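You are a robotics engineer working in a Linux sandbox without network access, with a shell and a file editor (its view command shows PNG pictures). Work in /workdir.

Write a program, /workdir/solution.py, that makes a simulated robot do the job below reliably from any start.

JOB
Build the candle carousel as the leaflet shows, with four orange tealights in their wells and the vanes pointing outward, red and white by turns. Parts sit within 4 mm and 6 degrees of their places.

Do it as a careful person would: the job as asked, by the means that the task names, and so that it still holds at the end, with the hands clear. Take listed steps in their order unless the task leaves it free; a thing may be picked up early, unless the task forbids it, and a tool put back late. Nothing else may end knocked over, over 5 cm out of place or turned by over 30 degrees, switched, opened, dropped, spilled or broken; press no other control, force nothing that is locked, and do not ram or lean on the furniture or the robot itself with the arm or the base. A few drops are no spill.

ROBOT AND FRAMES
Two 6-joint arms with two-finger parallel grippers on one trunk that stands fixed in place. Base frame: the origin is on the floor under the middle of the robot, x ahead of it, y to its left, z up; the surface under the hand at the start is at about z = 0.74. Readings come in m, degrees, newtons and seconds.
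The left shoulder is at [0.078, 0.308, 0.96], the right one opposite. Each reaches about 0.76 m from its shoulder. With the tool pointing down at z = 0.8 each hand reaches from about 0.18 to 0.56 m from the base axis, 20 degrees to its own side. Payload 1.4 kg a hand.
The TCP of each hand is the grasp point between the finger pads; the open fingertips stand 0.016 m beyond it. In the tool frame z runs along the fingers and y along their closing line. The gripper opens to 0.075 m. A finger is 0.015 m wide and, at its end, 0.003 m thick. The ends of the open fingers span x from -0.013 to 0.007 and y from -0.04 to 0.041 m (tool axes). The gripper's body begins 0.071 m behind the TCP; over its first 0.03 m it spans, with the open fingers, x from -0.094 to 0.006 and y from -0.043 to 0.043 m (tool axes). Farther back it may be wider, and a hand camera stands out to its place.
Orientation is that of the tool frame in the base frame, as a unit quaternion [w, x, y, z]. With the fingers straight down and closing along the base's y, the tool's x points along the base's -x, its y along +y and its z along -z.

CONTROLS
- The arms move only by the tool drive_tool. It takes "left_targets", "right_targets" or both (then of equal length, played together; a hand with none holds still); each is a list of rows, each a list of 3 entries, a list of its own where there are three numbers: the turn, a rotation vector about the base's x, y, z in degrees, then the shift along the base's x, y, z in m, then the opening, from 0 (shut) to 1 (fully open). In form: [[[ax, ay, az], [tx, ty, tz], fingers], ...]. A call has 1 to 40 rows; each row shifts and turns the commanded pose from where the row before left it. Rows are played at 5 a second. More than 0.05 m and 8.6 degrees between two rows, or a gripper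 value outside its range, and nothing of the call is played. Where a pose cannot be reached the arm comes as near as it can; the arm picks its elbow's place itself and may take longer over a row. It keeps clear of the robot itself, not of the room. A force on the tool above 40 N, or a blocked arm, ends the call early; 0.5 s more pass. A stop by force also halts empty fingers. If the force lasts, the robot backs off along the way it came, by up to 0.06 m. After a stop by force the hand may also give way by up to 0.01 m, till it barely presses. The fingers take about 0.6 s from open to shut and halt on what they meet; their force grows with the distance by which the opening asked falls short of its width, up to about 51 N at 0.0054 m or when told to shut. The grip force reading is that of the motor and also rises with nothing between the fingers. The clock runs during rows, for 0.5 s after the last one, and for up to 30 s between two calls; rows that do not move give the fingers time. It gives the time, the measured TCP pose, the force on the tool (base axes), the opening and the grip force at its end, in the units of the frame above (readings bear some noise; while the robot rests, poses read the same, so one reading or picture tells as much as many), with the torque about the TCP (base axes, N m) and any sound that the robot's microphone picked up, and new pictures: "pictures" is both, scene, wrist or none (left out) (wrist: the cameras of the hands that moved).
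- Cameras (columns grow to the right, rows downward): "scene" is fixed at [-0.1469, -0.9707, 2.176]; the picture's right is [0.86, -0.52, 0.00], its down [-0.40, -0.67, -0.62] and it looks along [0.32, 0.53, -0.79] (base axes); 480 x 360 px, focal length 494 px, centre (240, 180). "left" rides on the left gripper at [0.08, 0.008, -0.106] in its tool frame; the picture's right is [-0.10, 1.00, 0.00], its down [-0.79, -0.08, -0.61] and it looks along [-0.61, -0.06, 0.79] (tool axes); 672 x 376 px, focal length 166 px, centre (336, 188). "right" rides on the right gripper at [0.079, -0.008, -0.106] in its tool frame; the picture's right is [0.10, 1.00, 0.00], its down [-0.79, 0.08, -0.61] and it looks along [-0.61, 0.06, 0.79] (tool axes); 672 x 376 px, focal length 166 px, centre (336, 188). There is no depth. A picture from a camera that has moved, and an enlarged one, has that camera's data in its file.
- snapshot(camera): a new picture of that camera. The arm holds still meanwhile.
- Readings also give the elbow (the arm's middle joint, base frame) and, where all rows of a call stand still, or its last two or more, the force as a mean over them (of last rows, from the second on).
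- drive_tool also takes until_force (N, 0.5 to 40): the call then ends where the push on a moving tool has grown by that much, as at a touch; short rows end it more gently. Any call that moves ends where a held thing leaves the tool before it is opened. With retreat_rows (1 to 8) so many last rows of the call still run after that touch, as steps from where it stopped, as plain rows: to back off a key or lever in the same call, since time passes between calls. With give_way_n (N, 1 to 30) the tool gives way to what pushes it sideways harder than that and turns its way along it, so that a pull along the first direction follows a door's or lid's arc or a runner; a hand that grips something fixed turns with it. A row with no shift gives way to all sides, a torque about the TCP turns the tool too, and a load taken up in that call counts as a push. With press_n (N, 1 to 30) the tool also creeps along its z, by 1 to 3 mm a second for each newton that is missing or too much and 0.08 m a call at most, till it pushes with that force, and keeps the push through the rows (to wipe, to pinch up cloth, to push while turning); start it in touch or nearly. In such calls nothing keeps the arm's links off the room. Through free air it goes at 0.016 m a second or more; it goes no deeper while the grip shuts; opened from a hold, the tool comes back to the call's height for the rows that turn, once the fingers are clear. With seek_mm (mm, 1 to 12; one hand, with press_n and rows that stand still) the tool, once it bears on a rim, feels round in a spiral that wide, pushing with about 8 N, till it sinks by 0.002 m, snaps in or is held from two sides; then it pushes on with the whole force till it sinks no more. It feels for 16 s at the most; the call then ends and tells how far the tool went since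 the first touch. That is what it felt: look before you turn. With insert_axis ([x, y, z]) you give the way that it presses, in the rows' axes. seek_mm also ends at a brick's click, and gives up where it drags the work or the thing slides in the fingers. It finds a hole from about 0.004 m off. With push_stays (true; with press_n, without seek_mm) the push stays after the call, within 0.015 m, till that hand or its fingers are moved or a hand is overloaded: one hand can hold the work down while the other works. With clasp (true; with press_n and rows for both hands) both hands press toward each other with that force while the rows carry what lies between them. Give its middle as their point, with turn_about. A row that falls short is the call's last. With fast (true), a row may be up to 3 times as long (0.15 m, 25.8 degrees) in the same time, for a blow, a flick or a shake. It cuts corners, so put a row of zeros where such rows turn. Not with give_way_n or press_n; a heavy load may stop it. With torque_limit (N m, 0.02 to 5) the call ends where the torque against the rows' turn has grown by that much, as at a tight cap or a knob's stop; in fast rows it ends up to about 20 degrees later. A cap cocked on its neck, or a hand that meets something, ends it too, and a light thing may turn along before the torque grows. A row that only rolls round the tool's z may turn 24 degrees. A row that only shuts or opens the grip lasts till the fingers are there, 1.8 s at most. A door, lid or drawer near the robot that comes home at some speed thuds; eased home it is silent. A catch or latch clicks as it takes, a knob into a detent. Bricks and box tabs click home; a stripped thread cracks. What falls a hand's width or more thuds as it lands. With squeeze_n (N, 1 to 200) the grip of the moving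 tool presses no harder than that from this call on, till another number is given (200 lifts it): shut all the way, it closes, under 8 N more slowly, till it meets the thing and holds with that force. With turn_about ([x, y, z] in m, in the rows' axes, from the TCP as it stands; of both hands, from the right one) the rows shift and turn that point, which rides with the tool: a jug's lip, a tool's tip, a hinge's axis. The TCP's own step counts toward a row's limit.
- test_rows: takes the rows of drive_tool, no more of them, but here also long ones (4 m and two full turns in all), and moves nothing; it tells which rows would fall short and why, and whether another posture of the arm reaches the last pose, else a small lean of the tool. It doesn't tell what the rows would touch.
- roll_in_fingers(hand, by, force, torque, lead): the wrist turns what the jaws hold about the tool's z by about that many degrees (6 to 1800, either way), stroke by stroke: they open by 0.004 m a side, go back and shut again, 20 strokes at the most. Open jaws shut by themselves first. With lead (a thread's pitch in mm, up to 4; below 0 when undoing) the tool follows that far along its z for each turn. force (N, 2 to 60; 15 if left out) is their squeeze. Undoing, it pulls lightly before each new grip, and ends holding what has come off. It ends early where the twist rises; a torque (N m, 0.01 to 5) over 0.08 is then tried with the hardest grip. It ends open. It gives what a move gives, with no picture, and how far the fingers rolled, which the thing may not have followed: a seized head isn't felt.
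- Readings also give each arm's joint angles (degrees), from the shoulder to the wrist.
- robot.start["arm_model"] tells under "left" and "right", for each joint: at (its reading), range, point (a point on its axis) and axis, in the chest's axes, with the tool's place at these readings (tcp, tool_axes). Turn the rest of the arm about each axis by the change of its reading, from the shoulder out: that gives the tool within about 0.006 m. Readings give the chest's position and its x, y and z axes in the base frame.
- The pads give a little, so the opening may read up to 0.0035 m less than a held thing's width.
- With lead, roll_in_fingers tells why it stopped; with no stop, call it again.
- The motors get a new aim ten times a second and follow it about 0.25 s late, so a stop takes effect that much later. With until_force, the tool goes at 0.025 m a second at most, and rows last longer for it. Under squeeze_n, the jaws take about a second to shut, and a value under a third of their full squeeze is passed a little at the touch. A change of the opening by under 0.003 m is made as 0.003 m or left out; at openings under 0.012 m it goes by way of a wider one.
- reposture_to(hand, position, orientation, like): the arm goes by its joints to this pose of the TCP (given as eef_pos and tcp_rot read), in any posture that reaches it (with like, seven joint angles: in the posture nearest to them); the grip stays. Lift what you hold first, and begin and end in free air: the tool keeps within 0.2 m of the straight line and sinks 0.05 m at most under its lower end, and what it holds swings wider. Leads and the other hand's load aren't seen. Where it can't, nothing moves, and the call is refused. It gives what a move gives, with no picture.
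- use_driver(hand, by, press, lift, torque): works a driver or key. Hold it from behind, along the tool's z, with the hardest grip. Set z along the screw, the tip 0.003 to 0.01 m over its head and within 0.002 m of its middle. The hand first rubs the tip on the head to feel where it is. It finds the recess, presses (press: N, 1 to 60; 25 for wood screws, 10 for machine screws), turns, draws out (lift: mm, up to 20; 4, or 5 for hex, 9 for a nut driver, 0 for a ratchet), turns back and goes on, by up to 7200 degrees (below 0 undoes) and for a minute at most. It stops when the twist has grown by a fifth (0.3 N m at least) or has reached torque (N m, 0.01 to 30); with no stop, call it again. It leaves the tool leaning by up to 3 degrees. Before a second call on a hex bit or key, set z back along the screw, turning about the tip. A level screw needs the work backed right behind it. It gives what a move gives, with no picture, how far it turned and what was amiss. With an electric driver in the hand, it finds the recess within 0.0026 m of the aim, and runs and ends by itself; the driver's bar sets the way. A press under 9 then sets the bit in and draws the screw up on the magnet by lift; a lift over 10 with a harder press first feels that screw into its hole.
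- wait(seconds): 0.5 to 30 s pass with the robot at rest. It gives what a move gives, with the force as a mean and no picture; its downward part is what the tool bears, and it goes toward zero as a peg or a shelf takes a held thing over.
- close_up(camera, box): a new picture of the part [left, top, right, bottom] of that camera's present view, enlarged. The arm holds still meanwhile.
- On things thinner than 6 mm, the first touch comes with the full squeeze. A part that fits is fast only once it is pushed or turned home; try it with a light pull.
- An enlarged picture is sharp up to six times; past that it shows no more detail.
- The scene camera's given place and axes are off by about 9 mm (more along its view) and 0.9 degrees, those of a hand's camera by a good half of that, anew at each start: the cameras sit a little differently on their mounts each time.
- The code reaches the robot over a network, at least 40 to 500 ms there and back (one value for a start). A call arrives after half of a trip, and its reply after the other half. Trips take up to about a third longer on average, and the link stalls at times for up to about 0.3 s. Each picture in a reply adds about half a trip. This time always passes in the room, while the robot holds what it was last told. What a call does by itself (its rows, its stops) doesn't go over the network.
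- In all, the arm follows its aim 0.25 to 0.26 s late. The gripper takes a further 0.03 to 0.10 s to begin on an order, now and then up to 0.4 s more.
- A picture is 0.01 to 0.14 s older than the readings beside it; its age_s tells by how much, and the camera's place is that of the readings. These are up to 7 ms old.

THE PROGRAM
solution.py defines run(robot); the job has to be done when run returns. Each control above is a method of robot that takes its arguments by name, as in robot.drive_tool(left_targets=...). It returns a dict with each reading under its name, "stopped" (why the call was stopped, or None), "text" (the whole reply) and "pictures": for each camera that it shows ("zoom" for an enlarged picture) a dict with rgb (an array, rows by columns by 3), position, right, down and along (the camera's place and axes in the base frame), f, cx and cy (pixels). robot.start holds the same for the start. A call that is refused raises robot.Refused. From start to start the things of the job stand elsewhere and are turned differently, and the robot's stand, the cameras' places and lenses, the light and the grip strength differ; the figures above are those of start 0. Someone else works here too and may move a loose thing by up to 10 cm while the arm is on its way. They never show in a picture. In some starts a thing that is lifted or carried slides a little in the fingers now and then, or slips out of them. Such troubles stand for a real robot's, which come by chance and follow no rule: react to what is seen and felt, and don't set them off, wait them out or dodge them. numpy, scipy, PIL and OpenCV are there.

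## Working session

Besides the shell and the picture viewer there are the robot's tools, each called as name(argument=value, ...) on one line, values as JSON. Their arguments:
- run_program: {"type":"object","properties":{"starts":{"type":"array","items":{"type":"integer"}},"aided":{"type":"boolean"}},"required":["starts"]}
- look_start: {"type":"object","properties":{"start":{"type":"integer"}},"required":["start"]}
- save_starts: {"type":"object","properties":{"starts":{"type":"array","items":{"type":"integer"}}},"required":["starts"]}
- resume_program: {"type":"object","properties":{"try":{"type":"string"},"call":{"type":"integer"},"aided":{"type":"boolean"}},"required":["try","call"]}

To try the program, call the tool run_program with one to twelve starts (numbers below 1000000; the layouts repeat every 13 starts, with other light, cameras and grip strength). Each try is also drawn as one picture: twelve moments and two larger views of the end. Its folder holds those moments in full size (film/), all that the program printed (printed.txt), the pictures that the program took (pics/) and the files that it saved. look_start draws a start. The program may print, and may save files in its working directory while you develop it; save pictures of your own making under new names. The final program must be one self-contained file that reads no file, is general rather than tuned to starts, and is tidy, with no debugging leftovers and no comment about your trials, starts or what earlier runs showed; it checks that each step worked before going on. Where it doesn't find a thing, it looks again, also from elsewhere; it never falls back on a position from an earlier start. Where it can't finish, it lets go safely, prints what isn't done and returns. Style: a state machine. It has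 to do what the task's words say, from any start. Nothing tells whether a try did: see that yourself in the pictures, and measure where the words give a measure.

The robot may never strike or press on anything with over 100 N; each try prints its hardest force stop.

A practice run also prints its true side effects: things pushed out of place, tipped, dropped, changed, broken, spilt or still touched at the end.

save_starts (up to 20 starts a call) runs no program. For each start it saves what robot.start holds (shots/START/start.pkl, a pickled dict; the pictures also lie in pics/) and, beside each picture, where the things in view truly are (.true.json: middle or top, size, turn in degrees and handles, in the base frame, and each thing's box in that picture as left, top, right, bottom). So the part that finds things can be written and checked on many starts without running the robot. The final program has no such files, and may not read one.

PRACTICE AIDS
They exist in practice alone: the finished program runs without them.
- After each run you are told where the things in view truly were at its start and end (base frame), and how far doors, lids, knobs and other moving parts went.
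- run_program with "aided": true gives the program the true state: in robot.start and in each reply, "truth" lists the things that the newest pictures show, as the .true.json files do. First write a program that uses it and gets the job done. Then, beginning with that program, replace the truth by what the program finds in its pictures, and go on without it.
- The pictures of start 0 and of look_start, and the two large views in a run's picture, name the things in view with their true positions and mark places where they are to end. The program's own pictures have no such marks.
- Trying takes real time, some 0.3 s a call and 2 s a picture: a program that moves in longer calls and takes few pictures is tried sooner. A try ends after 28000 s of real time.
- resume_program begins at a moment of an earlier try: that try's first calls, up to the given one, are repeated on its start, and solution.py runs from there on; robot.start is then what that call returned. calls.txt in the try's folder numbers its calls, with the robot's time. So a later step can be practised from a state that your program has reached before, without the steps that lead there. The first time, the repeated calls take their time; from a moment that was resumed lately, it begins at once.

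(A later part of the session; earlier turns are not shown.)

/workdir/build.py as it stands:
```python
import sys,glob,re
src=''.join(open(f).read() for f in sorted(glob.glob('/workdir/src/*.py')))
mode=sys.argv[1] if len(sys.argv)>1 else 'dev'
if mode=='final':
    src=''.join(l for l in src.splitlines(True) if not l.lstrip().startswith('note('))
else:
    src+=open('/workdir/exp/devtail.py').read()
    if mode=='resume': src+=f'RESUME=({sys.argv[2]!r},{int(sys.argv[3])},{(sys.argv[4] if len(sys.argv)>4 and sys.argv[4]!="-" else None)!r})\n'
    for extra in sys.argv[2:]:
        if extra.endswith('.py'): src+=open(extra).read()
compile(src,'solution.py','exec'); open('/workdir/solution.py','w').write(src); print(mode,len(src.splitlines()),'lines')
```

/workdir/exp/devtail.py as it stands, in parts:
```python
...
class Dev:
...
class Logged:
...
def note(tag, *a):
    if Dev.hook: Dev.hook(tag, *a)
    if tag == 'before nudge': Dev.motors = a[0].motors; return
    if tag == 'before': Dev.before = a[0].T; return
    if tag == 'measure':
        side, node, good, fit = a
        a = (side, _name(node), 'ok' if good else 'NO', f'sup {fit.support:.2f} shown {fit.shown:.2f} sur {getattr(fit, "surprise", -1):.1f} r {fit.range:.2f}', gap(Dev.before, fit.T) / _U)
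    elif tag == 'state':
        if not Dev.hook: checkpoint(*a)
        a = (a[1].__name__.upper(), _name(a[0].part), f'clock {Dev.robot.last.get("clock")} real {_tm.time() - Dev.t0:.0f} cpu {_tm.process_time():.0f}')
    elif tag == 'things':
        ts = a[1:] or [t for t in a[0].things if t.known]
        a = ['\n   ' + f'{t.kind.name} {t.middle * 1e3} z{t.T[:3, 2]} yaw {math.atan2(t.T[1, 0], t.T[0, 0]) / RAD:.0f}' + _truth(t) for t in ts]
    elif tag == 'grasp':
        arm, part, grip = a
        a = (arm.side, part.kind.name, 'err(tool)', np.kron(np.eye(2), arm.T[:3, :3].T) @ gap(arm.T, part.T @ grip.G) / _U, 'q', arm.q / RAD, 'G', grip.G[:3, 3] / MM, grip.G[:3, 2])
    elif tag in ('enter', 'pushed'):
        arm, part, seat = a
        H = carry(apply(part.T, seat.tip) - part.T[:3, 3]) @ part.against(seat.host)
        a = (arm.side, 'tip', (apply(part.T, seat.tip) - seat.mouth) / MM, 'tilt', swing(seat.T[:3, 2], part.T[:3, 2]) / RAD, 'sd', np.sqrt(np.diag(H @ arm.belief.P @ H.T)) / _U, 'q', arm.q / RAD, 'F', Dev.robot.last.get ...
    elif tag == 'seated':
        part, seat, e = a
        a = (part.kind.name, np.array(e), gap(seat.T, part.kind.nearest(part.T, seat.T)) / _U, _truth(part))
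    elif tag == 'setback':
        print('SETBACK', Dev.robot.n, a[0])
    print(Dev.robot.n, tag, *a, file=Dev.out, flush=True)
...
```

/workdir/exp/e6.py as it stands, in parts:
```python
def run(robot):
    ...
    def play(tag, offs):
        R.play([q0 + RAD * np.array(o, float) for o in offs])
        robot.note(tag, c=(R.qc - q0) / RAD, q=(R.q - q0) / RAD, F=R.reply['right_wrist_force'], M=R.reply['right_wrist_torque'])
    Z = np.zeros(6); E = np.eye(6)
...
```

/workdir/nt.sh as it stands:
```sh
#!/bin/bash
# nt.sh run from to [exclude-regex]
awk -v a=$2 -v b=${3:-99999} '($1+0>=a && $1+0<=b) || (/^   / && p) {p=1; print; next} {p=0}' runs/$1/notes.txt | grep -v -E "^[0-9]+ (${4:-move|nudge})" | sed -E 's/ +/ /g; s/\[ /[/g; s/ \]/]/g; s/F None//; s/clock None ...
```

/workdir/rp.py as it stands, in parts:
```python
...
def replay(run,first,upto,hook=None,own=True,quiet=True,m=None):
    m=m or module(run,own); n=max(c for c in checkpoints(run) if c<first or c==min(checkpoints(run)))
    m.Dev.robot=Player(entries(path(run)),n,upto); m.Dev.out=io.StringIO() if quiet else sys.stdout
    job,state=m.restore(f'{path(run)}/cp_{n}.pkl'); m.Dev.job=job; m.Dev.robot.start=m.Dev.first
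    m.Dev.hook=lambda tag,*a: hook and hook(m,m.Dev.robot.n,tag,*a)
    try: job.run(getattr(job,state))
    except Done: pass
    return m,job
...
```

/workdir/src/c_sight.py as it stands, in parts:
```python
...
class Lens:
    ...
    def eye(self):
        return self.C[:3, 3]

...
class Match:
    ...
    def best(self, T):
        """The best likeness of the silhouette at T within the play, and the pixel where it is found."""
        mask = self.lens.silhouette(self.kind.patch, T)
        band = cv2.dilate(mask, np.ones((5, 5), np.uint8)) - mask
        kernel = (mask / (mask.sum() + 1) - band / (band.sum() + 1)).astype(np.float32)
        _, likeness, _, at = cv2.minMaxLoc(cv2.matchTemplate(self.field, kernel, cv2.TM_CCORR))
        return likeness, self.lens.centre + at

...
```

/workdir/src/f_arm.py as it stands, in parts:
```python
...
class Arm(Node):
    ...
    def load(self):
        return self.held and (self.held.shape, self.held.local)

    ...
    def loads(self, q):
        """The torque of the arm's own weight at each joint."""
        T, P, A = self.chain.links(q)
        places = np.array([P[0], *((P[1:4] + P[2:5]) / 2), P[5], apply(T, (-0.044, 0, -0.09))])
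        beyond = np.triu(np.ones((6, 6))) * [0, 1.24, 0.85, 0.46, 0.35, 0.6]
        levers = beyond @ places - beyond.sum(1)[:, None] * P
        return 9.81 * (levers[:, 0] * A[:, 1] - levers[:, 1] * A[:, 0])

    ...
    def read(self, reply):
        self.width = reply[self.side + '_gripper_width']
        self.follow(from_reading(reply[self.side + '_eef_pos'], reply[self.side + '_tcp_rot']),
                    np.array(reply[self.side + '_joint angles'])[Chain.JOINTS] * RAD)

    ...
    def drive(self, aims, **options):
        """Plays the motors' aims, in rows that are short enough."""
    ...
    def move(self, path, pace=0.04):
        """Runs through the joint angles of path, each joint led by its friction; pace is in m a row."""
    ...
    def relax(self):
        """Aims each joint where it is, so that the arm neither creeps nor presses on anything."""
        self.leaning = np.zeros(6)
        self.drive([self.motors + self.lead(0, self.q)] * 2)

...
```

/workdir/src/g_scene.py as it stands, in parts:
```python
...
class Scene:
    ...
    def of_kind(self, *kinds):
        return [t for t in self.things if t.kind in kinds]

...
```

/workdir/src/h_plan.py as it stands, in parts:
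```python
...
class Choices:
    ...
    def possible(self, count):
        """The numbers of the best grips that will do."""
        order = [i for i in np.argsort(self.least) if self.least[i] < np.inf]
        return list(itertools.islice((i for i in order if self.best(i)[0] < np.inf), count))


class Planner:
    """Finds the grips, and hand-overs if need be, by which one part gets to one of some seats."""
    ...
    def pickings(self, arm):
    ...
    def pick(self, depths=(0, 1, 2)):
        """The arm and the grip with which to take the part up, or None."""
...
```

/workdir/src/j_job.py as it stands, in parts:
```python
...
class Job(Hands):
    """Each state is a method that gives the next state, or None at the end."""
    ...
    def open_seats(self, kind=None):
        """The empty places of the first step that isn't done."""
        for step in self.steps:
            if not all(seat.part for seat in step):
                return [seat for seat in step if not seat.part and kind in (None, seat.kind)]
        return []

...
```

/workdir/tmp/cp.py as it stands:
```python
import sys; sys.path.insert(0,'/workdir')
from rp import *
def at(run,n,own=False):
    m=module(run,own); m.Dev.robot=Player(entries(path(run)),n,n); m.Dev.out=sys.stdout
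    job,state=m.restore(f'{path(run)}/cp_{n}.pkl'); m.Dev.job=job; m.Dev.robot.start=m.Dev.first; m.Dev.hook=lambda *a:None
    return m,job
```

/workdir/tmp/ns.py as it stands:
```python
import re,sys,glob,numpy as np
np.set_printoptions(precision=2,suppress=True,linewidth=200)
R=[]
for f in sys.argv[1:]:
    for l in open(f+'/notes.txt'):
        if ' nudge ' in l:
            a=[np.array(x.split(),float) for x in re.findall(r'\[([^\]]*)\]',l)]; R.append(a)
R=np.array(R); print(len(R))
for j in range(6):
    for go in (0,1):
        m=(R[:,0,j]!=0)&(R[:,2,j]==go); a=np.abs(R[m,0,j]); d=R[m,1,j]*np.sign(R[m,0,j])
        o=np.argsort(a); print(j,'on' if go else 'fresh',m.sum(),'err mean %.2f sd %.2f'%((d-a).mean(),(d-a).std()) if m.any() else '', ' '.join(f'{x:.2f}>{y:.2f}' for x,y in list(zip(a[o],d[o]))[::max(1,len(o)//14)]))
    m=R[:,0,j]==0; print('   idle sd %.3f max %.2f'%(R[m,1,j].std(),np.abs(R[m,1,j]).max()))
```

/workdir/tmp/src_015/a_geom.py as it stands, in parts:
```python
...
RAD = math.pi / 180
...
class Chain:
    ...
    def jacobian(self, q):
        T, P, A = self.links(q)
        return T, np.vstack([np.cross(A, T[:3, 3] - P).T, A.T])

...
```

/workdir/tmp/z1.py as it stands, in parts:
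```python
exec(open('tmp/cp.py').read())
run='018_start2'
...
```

```bash
cd /workdir; ./nt.sh 019_start2 467 500 "move|measure|track|pushed|enter|steer" | cut -c1-120;  ./py tmp/ns.py runs/018_start2 runs/019_start2 runs/017_start2 | cut -c1-250
```

```text
468 nudge [0. -0. 3.87 -2.46 -0.43 0.] [-0.15 0.23 3.94 -2.36 -0.31 -0.12] [0 0 0 0 0 0]
469 nudge [0. -0. -0.52 0. -0.67 0.] [0.02 -0.03 -0.93 -0.06 -0.5 0.01] [0 0 0 0 1 0]
470 nudge [0. -0. 0.49 0. 0. 0.] [0.01 0.02 0.11 0.05 0.02 -0.01] [0 0 0 0 0 0]
471 nudge [0. -0. 0.33 0. 0. 0.] [0.01 0.02 0.92 -0. 0. 0.01] [0 0 1 0 0 0]
472 nudge [0. -0. -0.6 0. 0. 0.] [-0.06 -0.07 -0.94 -0.03 0.01 -0.02] [0 0 0 0 0 0]
473 nudge [0. -0. 0.4 0. -0.29 0.] [-0.01 0.02 1.69 -0.19 -0.22 0.02] [0 0 0 0 0 0]
474 nudge [0. -0.66 0. -0.83 0. 0.] [-0.01 -1.16 -0.05 -0.75 0.04 -0.02] [0 0 0 0 0 0]
475 nudge [0. 0.5 -0. 0. -0.17 0.] [0.04 0.12 0.38 -0.24 -0.24 0.03] [0 0 0 0 0 0]
476 nudge [0. 0.19 -0. 0. 0. -0.46] [0.01 0.53 0.04 0.03 0.11 -0.32] [0 1 0 0 0 0]
480 nudge [0. -0.19 -0. -0.47 0.25 0.] [-0. -0.55 0.53 -0.66 0.18 0.01] [0 0 0 0 0 0]
481 nudge [0. -0. -0. -0.25 0. 0.] [0.12 -0. 0.72 -1.08 -0.08 0.] [0 0 0 1 0 0]
482 nudge [0. -0.31 -0. 0.27 0.55 0.] [0.01 -0.22 0.11 -0.23 0.7 -0.01] [0 0 0 0 0 0]
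483 nudge [0. -0. -0. 0.4 0. 0.42] [0.02 -0.26 0.02 0.25 0.11 0.61] [0 0 0 1 0 0]
484 nudge [0. -0. 0.28 0. 0. 0.] [-0. -0. 0.07 -0.05 -0.02 0.11] [0 0 0 0 0 0]
485 nudge [0. -0. -0. 0.23 0. 0.] [-0.04 -0.04 0.05 0.02 -0.07 -0.01] [0 0 0 0 0 0]
486 nudge [0. -0. 0.2 0. 0. 0.] [-0.04 0.05 1.07 -0.09 -0. 0.01] [0 0 0 0 0 0]
487 nudge [0. -0. -0.82 -0. 0. 0.] [0.05 -0.07 -1.79 -0.1 0.1 0.03] [0 0 0 0 0 0]
488 nudge [0. -0. 1.06 0. 0. 0.] [-0.07 -0. 1.79 0.09 -0.02 -0.07] [0 0 0 0 0 0]
492 nudge [0. -0. -0.84 -0. -0.35 0.] [-0. 0.01 -0.35 -0.06 -0.18 0.02] [0 0 0 0 0 0]
493 nudge [0. -0. -0.45 0. 0. 0.43] [-0.06 -0.04 -0.71 0.01 0.1 0.43] [0 0 1 0 0 0]
494 nudge [0. -0. 0.25 0. -0.34 0.] [0.01 0.03 1.08 -0.02 -0.09 0.1] [0 0 0 0 0 0]
495 nudge [0. -0. -0.83 -0. -0.18 0.] [0.02 -0.03 -0.46 -0.05 -0.21 0.01] [0 0 0 0 1 0]
496 nudge [0. -0. -0.3 0. 0. 0.] [-0.07 -0.01 -0.2 0. 0.08 -0.02] [0 0 1 0 0 0]
497 nudge [0. -0. -0. 0. -0.25 0.] [-0.03 0.04 0.05 0.01 -0.07 0.02] [0 0 0 0 0 0]
498 nudge [0. -0. -0. 0. -0.54 -0.82] [0.02 -0.04 0.12 0.03 -0.33 -0.72] [0 0 0 0 1 0]
499 nudge [0. -0. -0.3 0. 0. 0.] [-0.02 -0.01 -0.18 -0.05 0.01 0.03] [0 0 0 0 0 0]
500 nudge [0. -0. -0. 0. -0.17 0.] [0.04 0.01 0.3 -0.03 -0.07 -0.03] [0 0 0 0 0 0]
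252
0 fresh 4 err mean -0.07 sd 0.08 0.18>0.18 0.54>0.45 0.68>0.67 0.69>0.49
0 on 0  
   idle sd 0.055 max 0.19
1 fresh 63 err mean 0.00 sd 0.35 0.15>0.13 0.18>0.05 0.18>0.16 0.19>0.29 0.21>0.19 0.24>0.31 0.31>0.22 0.41>0.39 0.45>0.10 0.48>0.49 0.62>-0.10 0.72>0.84 0.74>0.97 0.82>0.85 1.00>0.66 1.85>1.65
1 on 51 err mean -0.21 sd 0.29 0.17>0.08 0.19>0.53 0.24>0.11 0.27>0.01 0.34>0.24 0.38>0.87 0.39>0.05 0.40>0.18 0.42>0.41 0.45>0.07 0.48>0.10 0.53>0.04 0.61>0.99 0.71>0.06 0.79>0.53 0.84>0.06 1.26>1.01
   idle sd 0.089 max 0.42
2 fresh 46 err mean 0.10 sd 0.60 0.20>1.07 0.27>-0.01 0.30>0.18 0.34>0.14 0.46>0.90 0.49>0.11 0.60>1.01 0.62>0.86 0.83>0.46 1.05>0.21 1.12>1.92 1.78>0.97 2.39>1.74 3.26>2.87 3.82>4.48 5.99>6.99
2 on 16 err mean 0.25 sd 0.48 0.29>0.45 0.30>0.20 0.33>0.92 0.42>0.51 0.45>0.71 0.49>1.57 0.51>0.01 0.63>1.37 0.73>1.19 0.95>1.57 2.54>2.98 3.63>4.59 5.19>4.48 5.34>5.33 5.52>5.39 5.72>5.70
   idle sd 0.264 max 1.50
3 fresh 58 err mean -0.12 sd 0.38 0.15>0.77 0.18>-0.01 0.20>0.02 0.23>-0.04 0.31>0.49 0.35>0.31 0.40>0.26 0.43>0.07 0.47>0.66 0.60>0.09 0.69>0.59 1.23>0.84 1.74>1.53 2.46>2.36 3.44>3.59
3 on 48 err mean -0.09 sd 0.48 0.16>0.07 0.20>0.55 0.25>0.29 0.28>-0.28 0.33>-0.38 0.34>1.09 0.35>0.61 0.40>0.25 0.43>0.38 0.50>-0.01 0.55>0.01 0.66>0.47 0.72>0.02 1.09>0.69 2.50>2.83 5.78>5.65
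   idle sd 0.105 max 0.45
4 fresh 57 err mean -0.11 sd 0.17 0.14>0.04 0.17>0.07 0.19>0.39 0.21>0.09 0.23>0.09 0.25>0.29 0.27>0.50 0.29>-0.03 0.34>0.09 0.42>0.19 0.47>0.29 0.55>0.30 0.66>0.37 1.31>1.41 1.58>1.30
4 on 19 err mean -0.00 sd 0.14 0.12>0.20 0.15>0.09 0.18>0.21 0.23>0.39 0.24>0.40 0.24>0.45 0.26>0.24 0.27>0.22 0.28>0.19 0.28>0.49 0.29>0.50 0.30>0.12 0.37>0.24 0.38>0.23 0.40>0.20 0.51>0.58 0.54>0.33 0.56>0.61 0.67>0.50
   idle sd 0.070 max 0.33
5 fresh 52 err mean -0.19 sd 0.17 0.26>0.29 0.40>0.29 0.42>0.61 0.43>0.18 0.46>0.03 0.48>0.29 0.50>0.21 0.56>0.22 0.60>0.60 0.62>0.12 0.72>0.51 0.77>0.49 0.82>0.72 0.88>0.59 0.93>0.60 1.17>1.20 1.36>0.99 2.17>1.95
5 on 13 err mean 0.03 sd 0.14 0.34>0.47 0.38>0.32 0.47>0.80 0.48>0.41 0.49>0.61 0.51>0.41 0.52>0.72 0.54>0.40 0.59>0.71 0.72>0.79 0.77>0.71 0.83>0.70 0.99>0.99
   idle sd 0.046 max 0.14
```

```bash
cd /workdir; cat > tmp/tq.py <<'EOF'
exec(open('tmp/cp.py').read())
R=[]
def hook(m,n,tag,*a):
    if tag=='nudge':
        arm=sys._getframe(3).f_locals['self']; r=m.Dev.robot.last
        T,J=arm.chain.jacobian(arm.motors); tau=J.T@np.r_[r[arm.side+'_wrist_force'],r[arm.side+'_wrist_torque']]
        R.append((n,(arm.aim-arm.motors)/m.RAD,tau,a[0],a[1],arm.motors/m.RAD,arm.loads(arm.motors)))
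replay('019_start2',462,514,hook)
for n,l,t,ask,got,q,ld in R: print(n,l[1:4],t[1:4],'|',ask[1:4],got[1:4])
L=np.array([r[1] for r in R]); Tq=np.array([r[2] for r in R]); print(R[-1][-1])
for j in range(6):
    A=np.c_[L[:,j],np.ones(len(L))]; x=np.linalg.lstsq(A,Tq[:,j],rcond=None)[0]; print(j,x,((A@x-Tq[:,j])/x[0]).std().round(2))
EOF
./py tmp/tq.py
```

```text
468 [-0.54  0.75 -1.09] [-0.81 -1.2  -0.95] | [-0.    3.87 -2.46] [ 0.23  3.94 -2.36]
469 [-0.29 -1.07  0.1 ] [2.63 3.27 2.42] | [-0.   -0.52  0.  ] [-0.03 -0.93 -0.06]
470 [-0.33  1.2  -0.01] [-2.25 -3.08 -2.44] | [-0.    0.49  0.  ] [0.02 0.11 0.05]
471 [-0.34  0.61  0.05] [0.07 0.17 0.15] | [-0.    0.33  0.  ] [ 0.02  0.92 -0.  ]
472 [-0.24 -1.14  0.07] [2.02 2.27 1.56] | [-0.  -0.6  0. ] [-0.07 -0.94 -0.03]
473 [-0.34 -0.47  0.23] [-0.05 -0.49 -0.51] | [-0.   0.4  0. ] [ 0.02  1.69 -0.19]
474 [-1.87 -0.28 -1.07] [-1.46 -3.13 -2.9 ] | [-0.66  0.   -0.83] [-1.16 -0.05 -0.75]
475 [ 2.13 -0.71  0.28] [-1.71 -1.23 -0.39] | [ 0.5 -0.   0. ] [ 0.12  0.38 -0.24]
476 [ 1.8  -0.37  0.02] [-0.04  0.87  1.11] | [ 0.19 -0.    0.  ] [0.53 0.04 0.03]
480 [-2.01 -0.86 -0.81] [ 0.33 -1.5  -1.97] | [-0.19 -0.   -0.47] [-0.55  0.53 -0.66]
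481 [-0.31 -1.05  0.02] [-1.85 -3.4  -2.92] | [-0.   -0.   -0.25] [-0.    0.72 -1.08]
482 [-2.46 -0.44  1.58] [-0.83 -2.75 -2.87] | [-0.31 -0.    0.27] [-0.22  0.11 -0.23]
483 [-0.05 -0.35  1.73] [-1.79 -2.56 -2.  ] | [-0.  -0.   0.4] [-0.26  0.02  0.25]
484 [-0.31  1.03  0.09] [-1.79 -2.27 -1.66] | [-0.    0.28  0.  ] [-0.    0.07 -0.05]
485 [-0.27 -0.38  1.29] [-1.88 -2.98 -2.46] | [-0.   -0.    0.23] [-0.04  0.05  0.02]
486 [-0.36 -0.05  0.13] [-1.88 -3.29 -2.72] | [-0.   0.2  0. ] [ 0.05  1.07 -0.09]
487 [-0.24 -0.52  0.14] [1.78 2.52 1.96] | [-0.   -0.82 -0.  ] [-0.07 -1.79 -0.1 ]
488 [-0.31  0.08 -0.05] [-0.54 -1.14 -1.03] | [-0.    1.06  0.  ] [-0.    1.79  0.09]
492 [-0.32 -1.97  0.11] [2.15 2.8  2.05] | [-0.   -0.84 -0.  ] [ 0.01 -0.35 -0.06]
493 [-0.27 -1.72  0.03] [1.49 1.96 1.46] | [-0.   -0.45  0.  ] [-0.04 -0.71  0.01]
494 [-0.34 -0.    0.06] [-1.61 -2.23 -1.63] | [-0.    0.25  0.  ] [ 0.03  1.08 -0.02]
495 [-0.28 -1.85  0.09] [2.21 2.55 1.72] | [-0.   -0.83 -0.  ] [-0.03 -0.46 -0.05]
496 [-0.3  -1.95  0.04] [1.35 1.12 0.54] | [-0.  -0.3  0. ] [-0.01 -0.2   0.  ]
497 [-0.35 -0.38  0.03] [-1.84 -3.23 -2.72] | [-0. -0.  0.] [0.04 0.05 0.01]
498 [-0.27 -0.45  0.01] [-1.76 -2.46 -1.85] | [-0. -0.  0.] [-0.04  0.12  0.03]
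499 [-0.3  -1.6   0.09] [2.59 3.28 2.32] | [-0.  -0.3  0. ] [-0.01 -0.18 -0.05]
500 [-0.32 -0.63  0.07] [-0.85 -1.47 -1.21] | [-0. -0.  0.] [ 0.01  0.3  -0.03]
504 [-0.32 -1.74  0.15] [1.42 1.77 1.26] | [-0.   -0.49  0.  ] [ 0.01 -0.23 -0.11]
505 [-0.33 -0.3  -1.18] [1.4  1.9  1.45] | [-0.   -0.   -0.18] [ 0.02 -0.03  0.01]
506 [-0.28 -0.34  0.02] [-0.59 -1.49 -1.4 ] | [-0. -0.  0.] [-0.03  0.01  0.02]
507 [-0.37 -0.33 -0.56] [-1.73 -3.11 -2.63] | [-0.   -0.   -0.18] [ 0.06 -0.   -0.62]
508 [-0.23 -0.58  1.43] [ 0.48  0.24 -0.06] | [-0.   -0.    0.38] [-0.08  0.25  0.03]
509 [-0.3  -0.33 -0.06] [1.08 0.8  0.29] | [-0. -0.  0.] [-0.01  0.    0.11]
510 [-0.3  -0.32  0.06] [-1.04 -2.01 -1.75] | [-0. -0.  0.] [-0.01 -0.01 -0.02]
511 [-0.32 -0.34  0.02] [-0.3  -0.63 -0.57] | [-0. -0.  0.] [0.01 0.01 0.02]
[ 0.   10.6   5.28  0.77  0.06  0.  ]
0 [1.03 0.03] 0.39
1 [-0.02 -0.17] 66.81
2 [-1.68 -1.48] 1.04
3 [-0.26 -0.56] 6.68
4 [0.01 0.07] 11.84
5 [-0.11 -0.02] 0.58
```

```bash
cd /workdir; cat > exp/jit.py <<'EOF'
def run(robot):
    Dev.out = open('notes.txt', 'w'); Dev.robot = Logged(robot)
    job = Job(Dev.robot); arm = job.scene.arms[1]
    q0 = np.array([-5, 40, 47, 60, 88, -5]) * RAD
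    arm.move([q0]); arm.relax()
    def show(tag):
        r = Dev.robot.last; T, J = arm.chain.jacobian(arm.motors); F = np.r_[r['right_wrist_force'], r['right_wrist_torque']]
        print(tag, ((arm.aim - arm.motors) / RAD)[1:4], (arm.motors / RAD)[1:4], F[:3], round((J.T @ F)[2], 2), file=Dev.out, flush=True)
    for k in range(4):
        arm.drive([arm.aim]); show('zero')
    for k in range(3):
        arm.drive([arm.aim] * 4); show('zero4')
    for k in range(2):
        Dev.robot.wait(seconds=1); show('wait')
    e = np.eye(6)
    base = arm.aim.copy()
    for k in list(range(1, 7)) + list(range(5, -7, -1)) + [0]:
        arm.drive([base + e[2] * k * 0.08 * RAD]); show(f'elbow {k}')
    for k in (1, -1, 1, -1, 0, 0):
        arm.drive([base + e[5] * k * 0.5 * RAD]); show(f'roll {k}')
    for k in (1, -1, 1, -1, 0, 0):
        arm.drive([base + e[3] * k * 0.8 * RAD]); show(f'wrist {k}')
    for k in (1, -1, 1, -1, 0, 0):
        arm.drive([base + e[1] * k * 1.0 * RAD] * 3); show(f'shoulder x3 {k}')
EOF
./py build.py dev exp/jit.py
```

```text
dev 2261 lines
```

run_program(starts=[2], aided=true)

```text
start 2: the program ran to its end; ended at 58 s after 48 calls; force stops 0; side effects: none; picture: runs/020_start2/film.png
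truly, at the start (base frame, m): carousel base middle [0.464, 0.003, 0.753], turned 104.0 degrees; spindle middle [0.554, 0.387, 0.826], turned -89.0 degrees; wooden tree middle [0.38, 0.208, 0.787], turned -10.0 degrees; vane hub middle [0.606, 0.223, 0.761], turned -103.0 degrees; finial middle [0.554, 0.317, 0.786], turned -89.0 degrees; orange tealight middle [0.341, 0.359, 0.756], turned 18.0 degrees; orange tealight middle [0.335, 0.285, 0.756], turned -49.0 degrees; orange tealight middle [0.478, 0.383, 0.756], turned 145.0 degrees; orange tealight middle [0.426, 0.322, 0.756], turned -86.0 degrees; red vane middle [0.34, -0.179, 0.755], turned 135.0 degrees; white vane middle [0.446, -0.18, 0.765], turned -89.0 degrees; red vane middle [0.454, -0.328, 0.753], turned -114.0 degrees; white vane middle [0.356, -0.27, 0.76], turned -14.0 degrees; red vane middle [0.602, -0.169, 0.747], turned -98.0 degrees; white vane middle [0.528, -0.291, 0.765], turned -89.0 degrees; vane board middle [0.443, -0.238, 0.752], turned -89.0 degrees
truly, at the end (base frame, m): carousel base middle [0.464, 0.003, 0.753], turned 104.0 degrees; spindle middle [0.554, 0.387, 0.826], turned -89.0 degrees; wooden tree middle [0.38, 0.208, 0.787], turned -10.0 degrees; vane hub middle [0.606, 0.223, 0.761], turned -103.0 degrees; orange tealight middle [0.341, 0.359, 0.756], turned 18.0 degrees; orange tealight middle [0.335, 0.285, 0.756], turned -49.0 degrees; orange tealight middle [0.478, 0.383, 0.756], turned 145.0 degrees; orange tealight middle [0.426, 0.322, 0.756], turned -86.0 degrees; red vane middle [0.34, -0.179, 0.755], turned 135.0 degrees; white vane middle [0.446, -0.18, 0.765], turned -89.0 degrees; red vane middle [0.454, -0.328, 0.753], turned -114.0 degrees; white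 vane middle [0.356, -0.27, 0.76], turned -14.0 degrees; red vane middle [0.602, -0.169, 0.747], turned -98.0 degrees; white vane middle [0.528, -0.291, 0.765], turned -89.0 degrees; red t-shirt middle [0.72, -0.457, 0.767], its own corners (two of the hem, then the upper outer ends) [[0.694, -0.534, 0.745], [0.617, -0.38, 0.745], [0.745, -0.393, 0.745], [0.733, -0.478, 0.745]], the middle of its top edge [0.747, -0.39, 0.746], 19% lying open; plastic tray middle [0.7, -0.47, 0.758], turned -90.0 degrees
```

```bash
cd /workdir; sed -E 's/ +/ /g' runs/020_start2/notes.txt
```

```text
1 move right [-35.69 25.04 -44.69 -13.39 -0.81 -34.9 ] [-0.09 -0.1 -0.28 0.08 -0.1 0.09]
zero [-0.36 -0.13 -0.03] [39.39 46.67 59.88] [-6.1 0.4 -3.9] 2.13
zero [-0.39 -0.06 -0.06] [39.42 46.6 59.9 ] [-5.8 0.3 -4.2] 2.19
zero [-0.38 -0.06 -0.06] [39.41 46.6 59.9 ] [-6. 0.6 -4.3] 2.28
zero [-0.37 -0.04 -0.04] [39.4 46.59 59.88] [-5.3 0.2 -5.3] 2.51
zero4 [-0.35 -0.03 -0.04] [39.39 46.58 59.88] [-5.3 1.4 -3.4] 1.87
zero4 [-0.38 0.04 -0.06] [39.42 46.51 59.9 ] [-3.9 0.4 -4.8] 2.14
zero4 [-0.37 0.04 -0.06] [39.4 46.5 59.91] [-6.6 0.8 -3.7] 2.16
wait [-0.37 0.04 -0.06] [39.4 46.5 59.91] [-4.5 0.4 -3.4] 1.75
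wait [-0.37 0.04 -0.06] [39.4 46.5 59.91] [-4.5 0.9 -3.6] 1.81
elbow 1 [-0.34 0.14 -0.05] [39.37 46.48 59.89] [3.9 0.1 1.4] -1.05
elbow 2 [-0.34 0.23 -0.04] [39.37 46.48 59.88] [6.1 0.1 3. ] -1.88
elbow 3 [-0.34 0.31 -0.04] [39.37 46.48 59.88] [ 9. -0.4 4. ] -2.62
elbow 4 [-0.35 0.37 -0.05] [39.38 46.49 59.89] [2.5 0.1 0.9] -0.69
elbow 5 [-0.35 0.45 -0.05] [39.38 46.49 59.89] [1.9 0. 1.1] -0.7
elbow 6 [-0.35 0.53 -0.05] [39.38 46.49 59.89] [ 6. -1.1 4. ] -2.19
elbow 5 [-0.35 0.44 -0.06] [39.38 46.5 59.9 ] [ 3.4 -0.6 1.4] -1.03
elbow 4 [-0.35 0.36 -0.06] [39.38 46.5 59.9 ] [ 2.2 -0.2 1.5] -0.85
elbow 3 [-0.35 0.28 -0.06] [39.38 46.5 59.9 ] [ 0.5 0.2 -0.5] 0.07
elbow 2 [-0.35 0.2 -0.06] [39.38 46.5 59.9 ] [-0.1 -0.2 0.1] -0.08
elbow 1 [-0.35 0.12 -0.06] [39.38 46.5 59.9 ] [-2.1 -0.9 -2.2] 0.97
elbow 0 [-0.3 0.02 -0.05] [39.33 46.52 59.9 ] [ 5.6 -0.6 2.5] -1.63
elbow -1 [-0.33 -0.03 -0.07] [39.37 46.5 59.91] [ 0. 0.1 -1. ] 0.37
elbow -2 [-0.3 -0.14 -0.05] [39.33 46.52 59.9 ] [-0.4 -0.9 -0.7] 0.27
elbow -3 [-0.3 -0.22 -0.05] [39.33 46.52 59.9 ] [ 0.1 0.6 -1. ] 0.34
elbow -4 [-0.33 -0.27 -0.07] [39.36 46.49 59.91] [-3.4 0.6 -3. ] 1.49
elbow -5 [-0.33 -0.25 -0.06] [39.37 46.39 59.9 ] [-11.2 0.4 -6.3] 3.68
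elbow -6 [-0.29 -0.33 -0.04] [39.32 46.4 59.88] [-3.3 -0.2 -3.2] 1.53
elbow 0 [-0.29 -0.16 -0.05] [39.32 46.7 59.89] [ 8.2 -1.1 5.1] -2.88
roll 1 [-0.29 -0.17 -0.06] [39.32 46.71 59.9 ] [ 4.5 -1.8 1.6] -1.18
roll -1 [-0.3 -0.17 -0.05] [39.34 46.71 59.89] [-0.8 0.4 -1.1] 0.48
roll 1 [-0.3 -0.16 -0.05] [39.33 46.71 59.9 ] [3.1 0.2 2.1] -1.16
roll -1 [-0.3 -0.17 -0.05] [39.34 46.71 59.89] [-5.8 0. -4.2] 2.22
roll 0 [-0.31 -0.15 -0.04] [39.34 46.7 59.88] [-1. -0.1 -1.6] 0.67
roll 0 [-0.31 -0.15 -0.04] [39.34 46.7 59.88] [-1. -0.1 -1.4] 0.58
wrist 1 [-0.28 -0.15 0.75] [39.32 46.69 59.89] [ 4.3 -1.4 2.9] -1.63
wrist -1 [-0.3 -0.15 -0.82] [39.33 46.69 59.87] [-3. -0.2 -2.2] 1.24
wrist 1 [-0.27 -0.78 0.71] [39.31 47.32 59.93] [ 6.1 -1.9 2.2] -1.69
wrist -1 [-0.3 -0.68 -0.86] [39.33 47.22 59.91] [ 0.1 -0.1 -1.6] 0.62
wrist 0 [-0.3 -0.68 -0.06] [39.33 47.22 59.9 ] [-2.2 -0.7 -3. ] 1.37
wrist 0 [-0.29 -0.67 -0.06] [39.32 47.22 59.9 ] [-3.3 0.4 -2.2] 1.26
shoulder x3 1 [ 0.67 -0.68 -0.04] [39.36 47.23 59.89] [-5. 0.2 -2.6] 1.61
shoulder x3 -1 [-1.19 -0.66 -0.04] [39.23 47.2 59.88] [ 8.1 -1. 2.2] -1.84
shoulder x3 1 [ 0.74 -0.75 0.04] [39.3 47.3 59.8] [ 7.5 -0.8 5.1] -2.76
shoulder x3 -1 [-1.21 -0.66 -0.04] [39.24 47.2 59.88] [ 8.9 -0.7 2.9] -2.27
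shoulder x3 0 [-0.2 -0.74 -0. ] [39.24 47.28 59.85] [ 6.7 -0.5 3.1] -1.98
shoulder x3 0 [-0.19 -0.77 0.04] [39.22 47.31 59.8 ] [ 7.1 -0.9 3.1] -2.01
```

```bash
cd /workdir; cat > tmp/g4.py <<'EOF'
exec(open('tmp/cp.py').read())
import time
m,job=at('019_start2',686)
def desc(g): return f"{(g.G[:3,3]*1e3).round().astype(int).tolist()}{g.G[:3,2].round(1).tolist()}{'+' if g.G[1,1]>0 else '-'}".replace(' ','')
for seat in job.open_seats():
    P=m.Planner(job.scene,job.part,[seat])
    print(seat.kind.name,round(np.degrees(np.arctan2(seat.T[1,0],seat.T[0,0]))),[(a.side,int(np.isfinite(P.endings[a].least).sum()),[round(P.endings[a].best(i)[0],1) for i in P.endings[a].possible(5)]) for a in job.scene.arms])
for part in job.scene.of_kind(*m.VANES):
    if part.seat: continue
    P=m.Planner(job.scene,part,job.open_seats(part.kind))
    print(part.kind.name,part.middle,part.T[:3,0],part.T[:3,2], part is job.part)
    for a in job.scene.arms:
        pk=P.pickings(a); print('  ',a.side,np.isfinite(pk.least).sum(),[(desc(P.grips[i]),round(pk.best(i)[0],1)) for i in pk.possible(4)])
    t=time.time(); print(P.pick(),time.time()-t)
EOF
./py tmp/g4.py | sed 's/np.float64//g'
```

```text
red vane -19 [('left', 12, [(0.8), (1.0)]), ('right', 8, [])]
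red vane 101 [('left', 7, [(0.4), (0.7), (0.8), (1.1)]), ('right', 8, [(1.5), (1.7), (2.0)])]
white vane -79 [('left', 12, [(0.6), (0.6), (1.0), (1.1), (1.1)]), ('right', 4, [(1.6), (2.1)])]
red vane [ 0.61 -0.18  0.75] [-0.11 -0.97 -0.22] [ 0.56 -0.24  0.8 ] False
   left 4 []
   right 5 []
None 0.011545658111572266
red vane [ 0.46 -0.34  0.75] [-0.41 -0.87 -0.27] [ 0.46 -0.45  0.77] True
   left 0 []
   right 1 []
None 0.0012884140014648438
white vane [ 0.53 -0.3   0.77] [ 0.02 -1.   -0.06] [-0.03 -0.07  1.  ] False
   left 0 []
   right 42 [('[7,0,18][0.3,0.0,-1.0]+', (0.5)), ('[11,0,19][0.0,0.0,-1.0]-', (0.5)), ('[15,0,18][-0.3,0.0,-1.0]-', (0.5)), ('[11,0,19][0.0,0.0,-1.0]+', (0.5))]
686 plan 2 3.33 2
(<sol.Arm object at 0x7f1ced167d90>, <sol.Grip object at 0x7f1cea287e00>) 0.8179545402526855
```

```bash
cd /workdir; ls runs/012_start1 runs/013_start4 runs/009_start6 runs/007_start6| tr '\n' ' '; grep -h "vane \[" runs/012_start*/notes.txt | grep -v "tilt [0-9]$" | sed -E 's/ +/ /g' | cut -c1-150 | head -40
```

```text
runs/007_start6: calls.txt film film.png log.pkl pics printed.txt solution.py  runs/009_start6: calls.txt film film.png log.pkl pics printed.txt solution.py  runs/012_start1: calls.txt film film.png log.pkl pics printed.txt solution.py  runs/013_start4: calls.txt film film.png log.pkl pics printed.txt solution.py grep: runs/012_start*/notes.txt: No such file or directory
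```

```bash
cd /workdir; ls shots | tr '\n' ' '; ls shots/1 shots/1/pics; ./py - <<'EOF'
import json,glob
f=glob.glob('shots/1/pics/*scene*.true.json')[0]; d=json.load(open(f)); d=d['things'] if isinstance(d,dict) else d
for x in d:
    if 'vane' in x['name'] and 'board' not in x['name']: print(json.dumps(x)[:420]); break
print([x['name'] for x in d])
EOF
```

```text
0 1 10 1004 11 12 13 14 17 2 21 26 3 4 5 55555 6 7 8 9 shots/1:
pics
start.pkl

shots/1/pics:
000_left.json
000_left.png
000_left.true.json
000_right.json
000_right.png
000_right.true.json
000_scene.json
000_scene.png
000_scene.true.json
{"name": "vane hub", "centre": [0.463, 0.114, 0.764], "size": [0.057, 0.058, 0.03], "yaw": 57.0, "tilt": 0, "foot_top_z": [0.749, 0.779], "box": [220, 169, 232, 180]}
['carousel base', 'spindle', 'wooden tree', 'vane hub', 'finial', 'orange tealight', 'orange tealight', 'orange tealight', 'orange tealight', 'red vane', 'white vane', 'red vane', 'white vane', 'red vane', 'white vane', 'spindle board']
```

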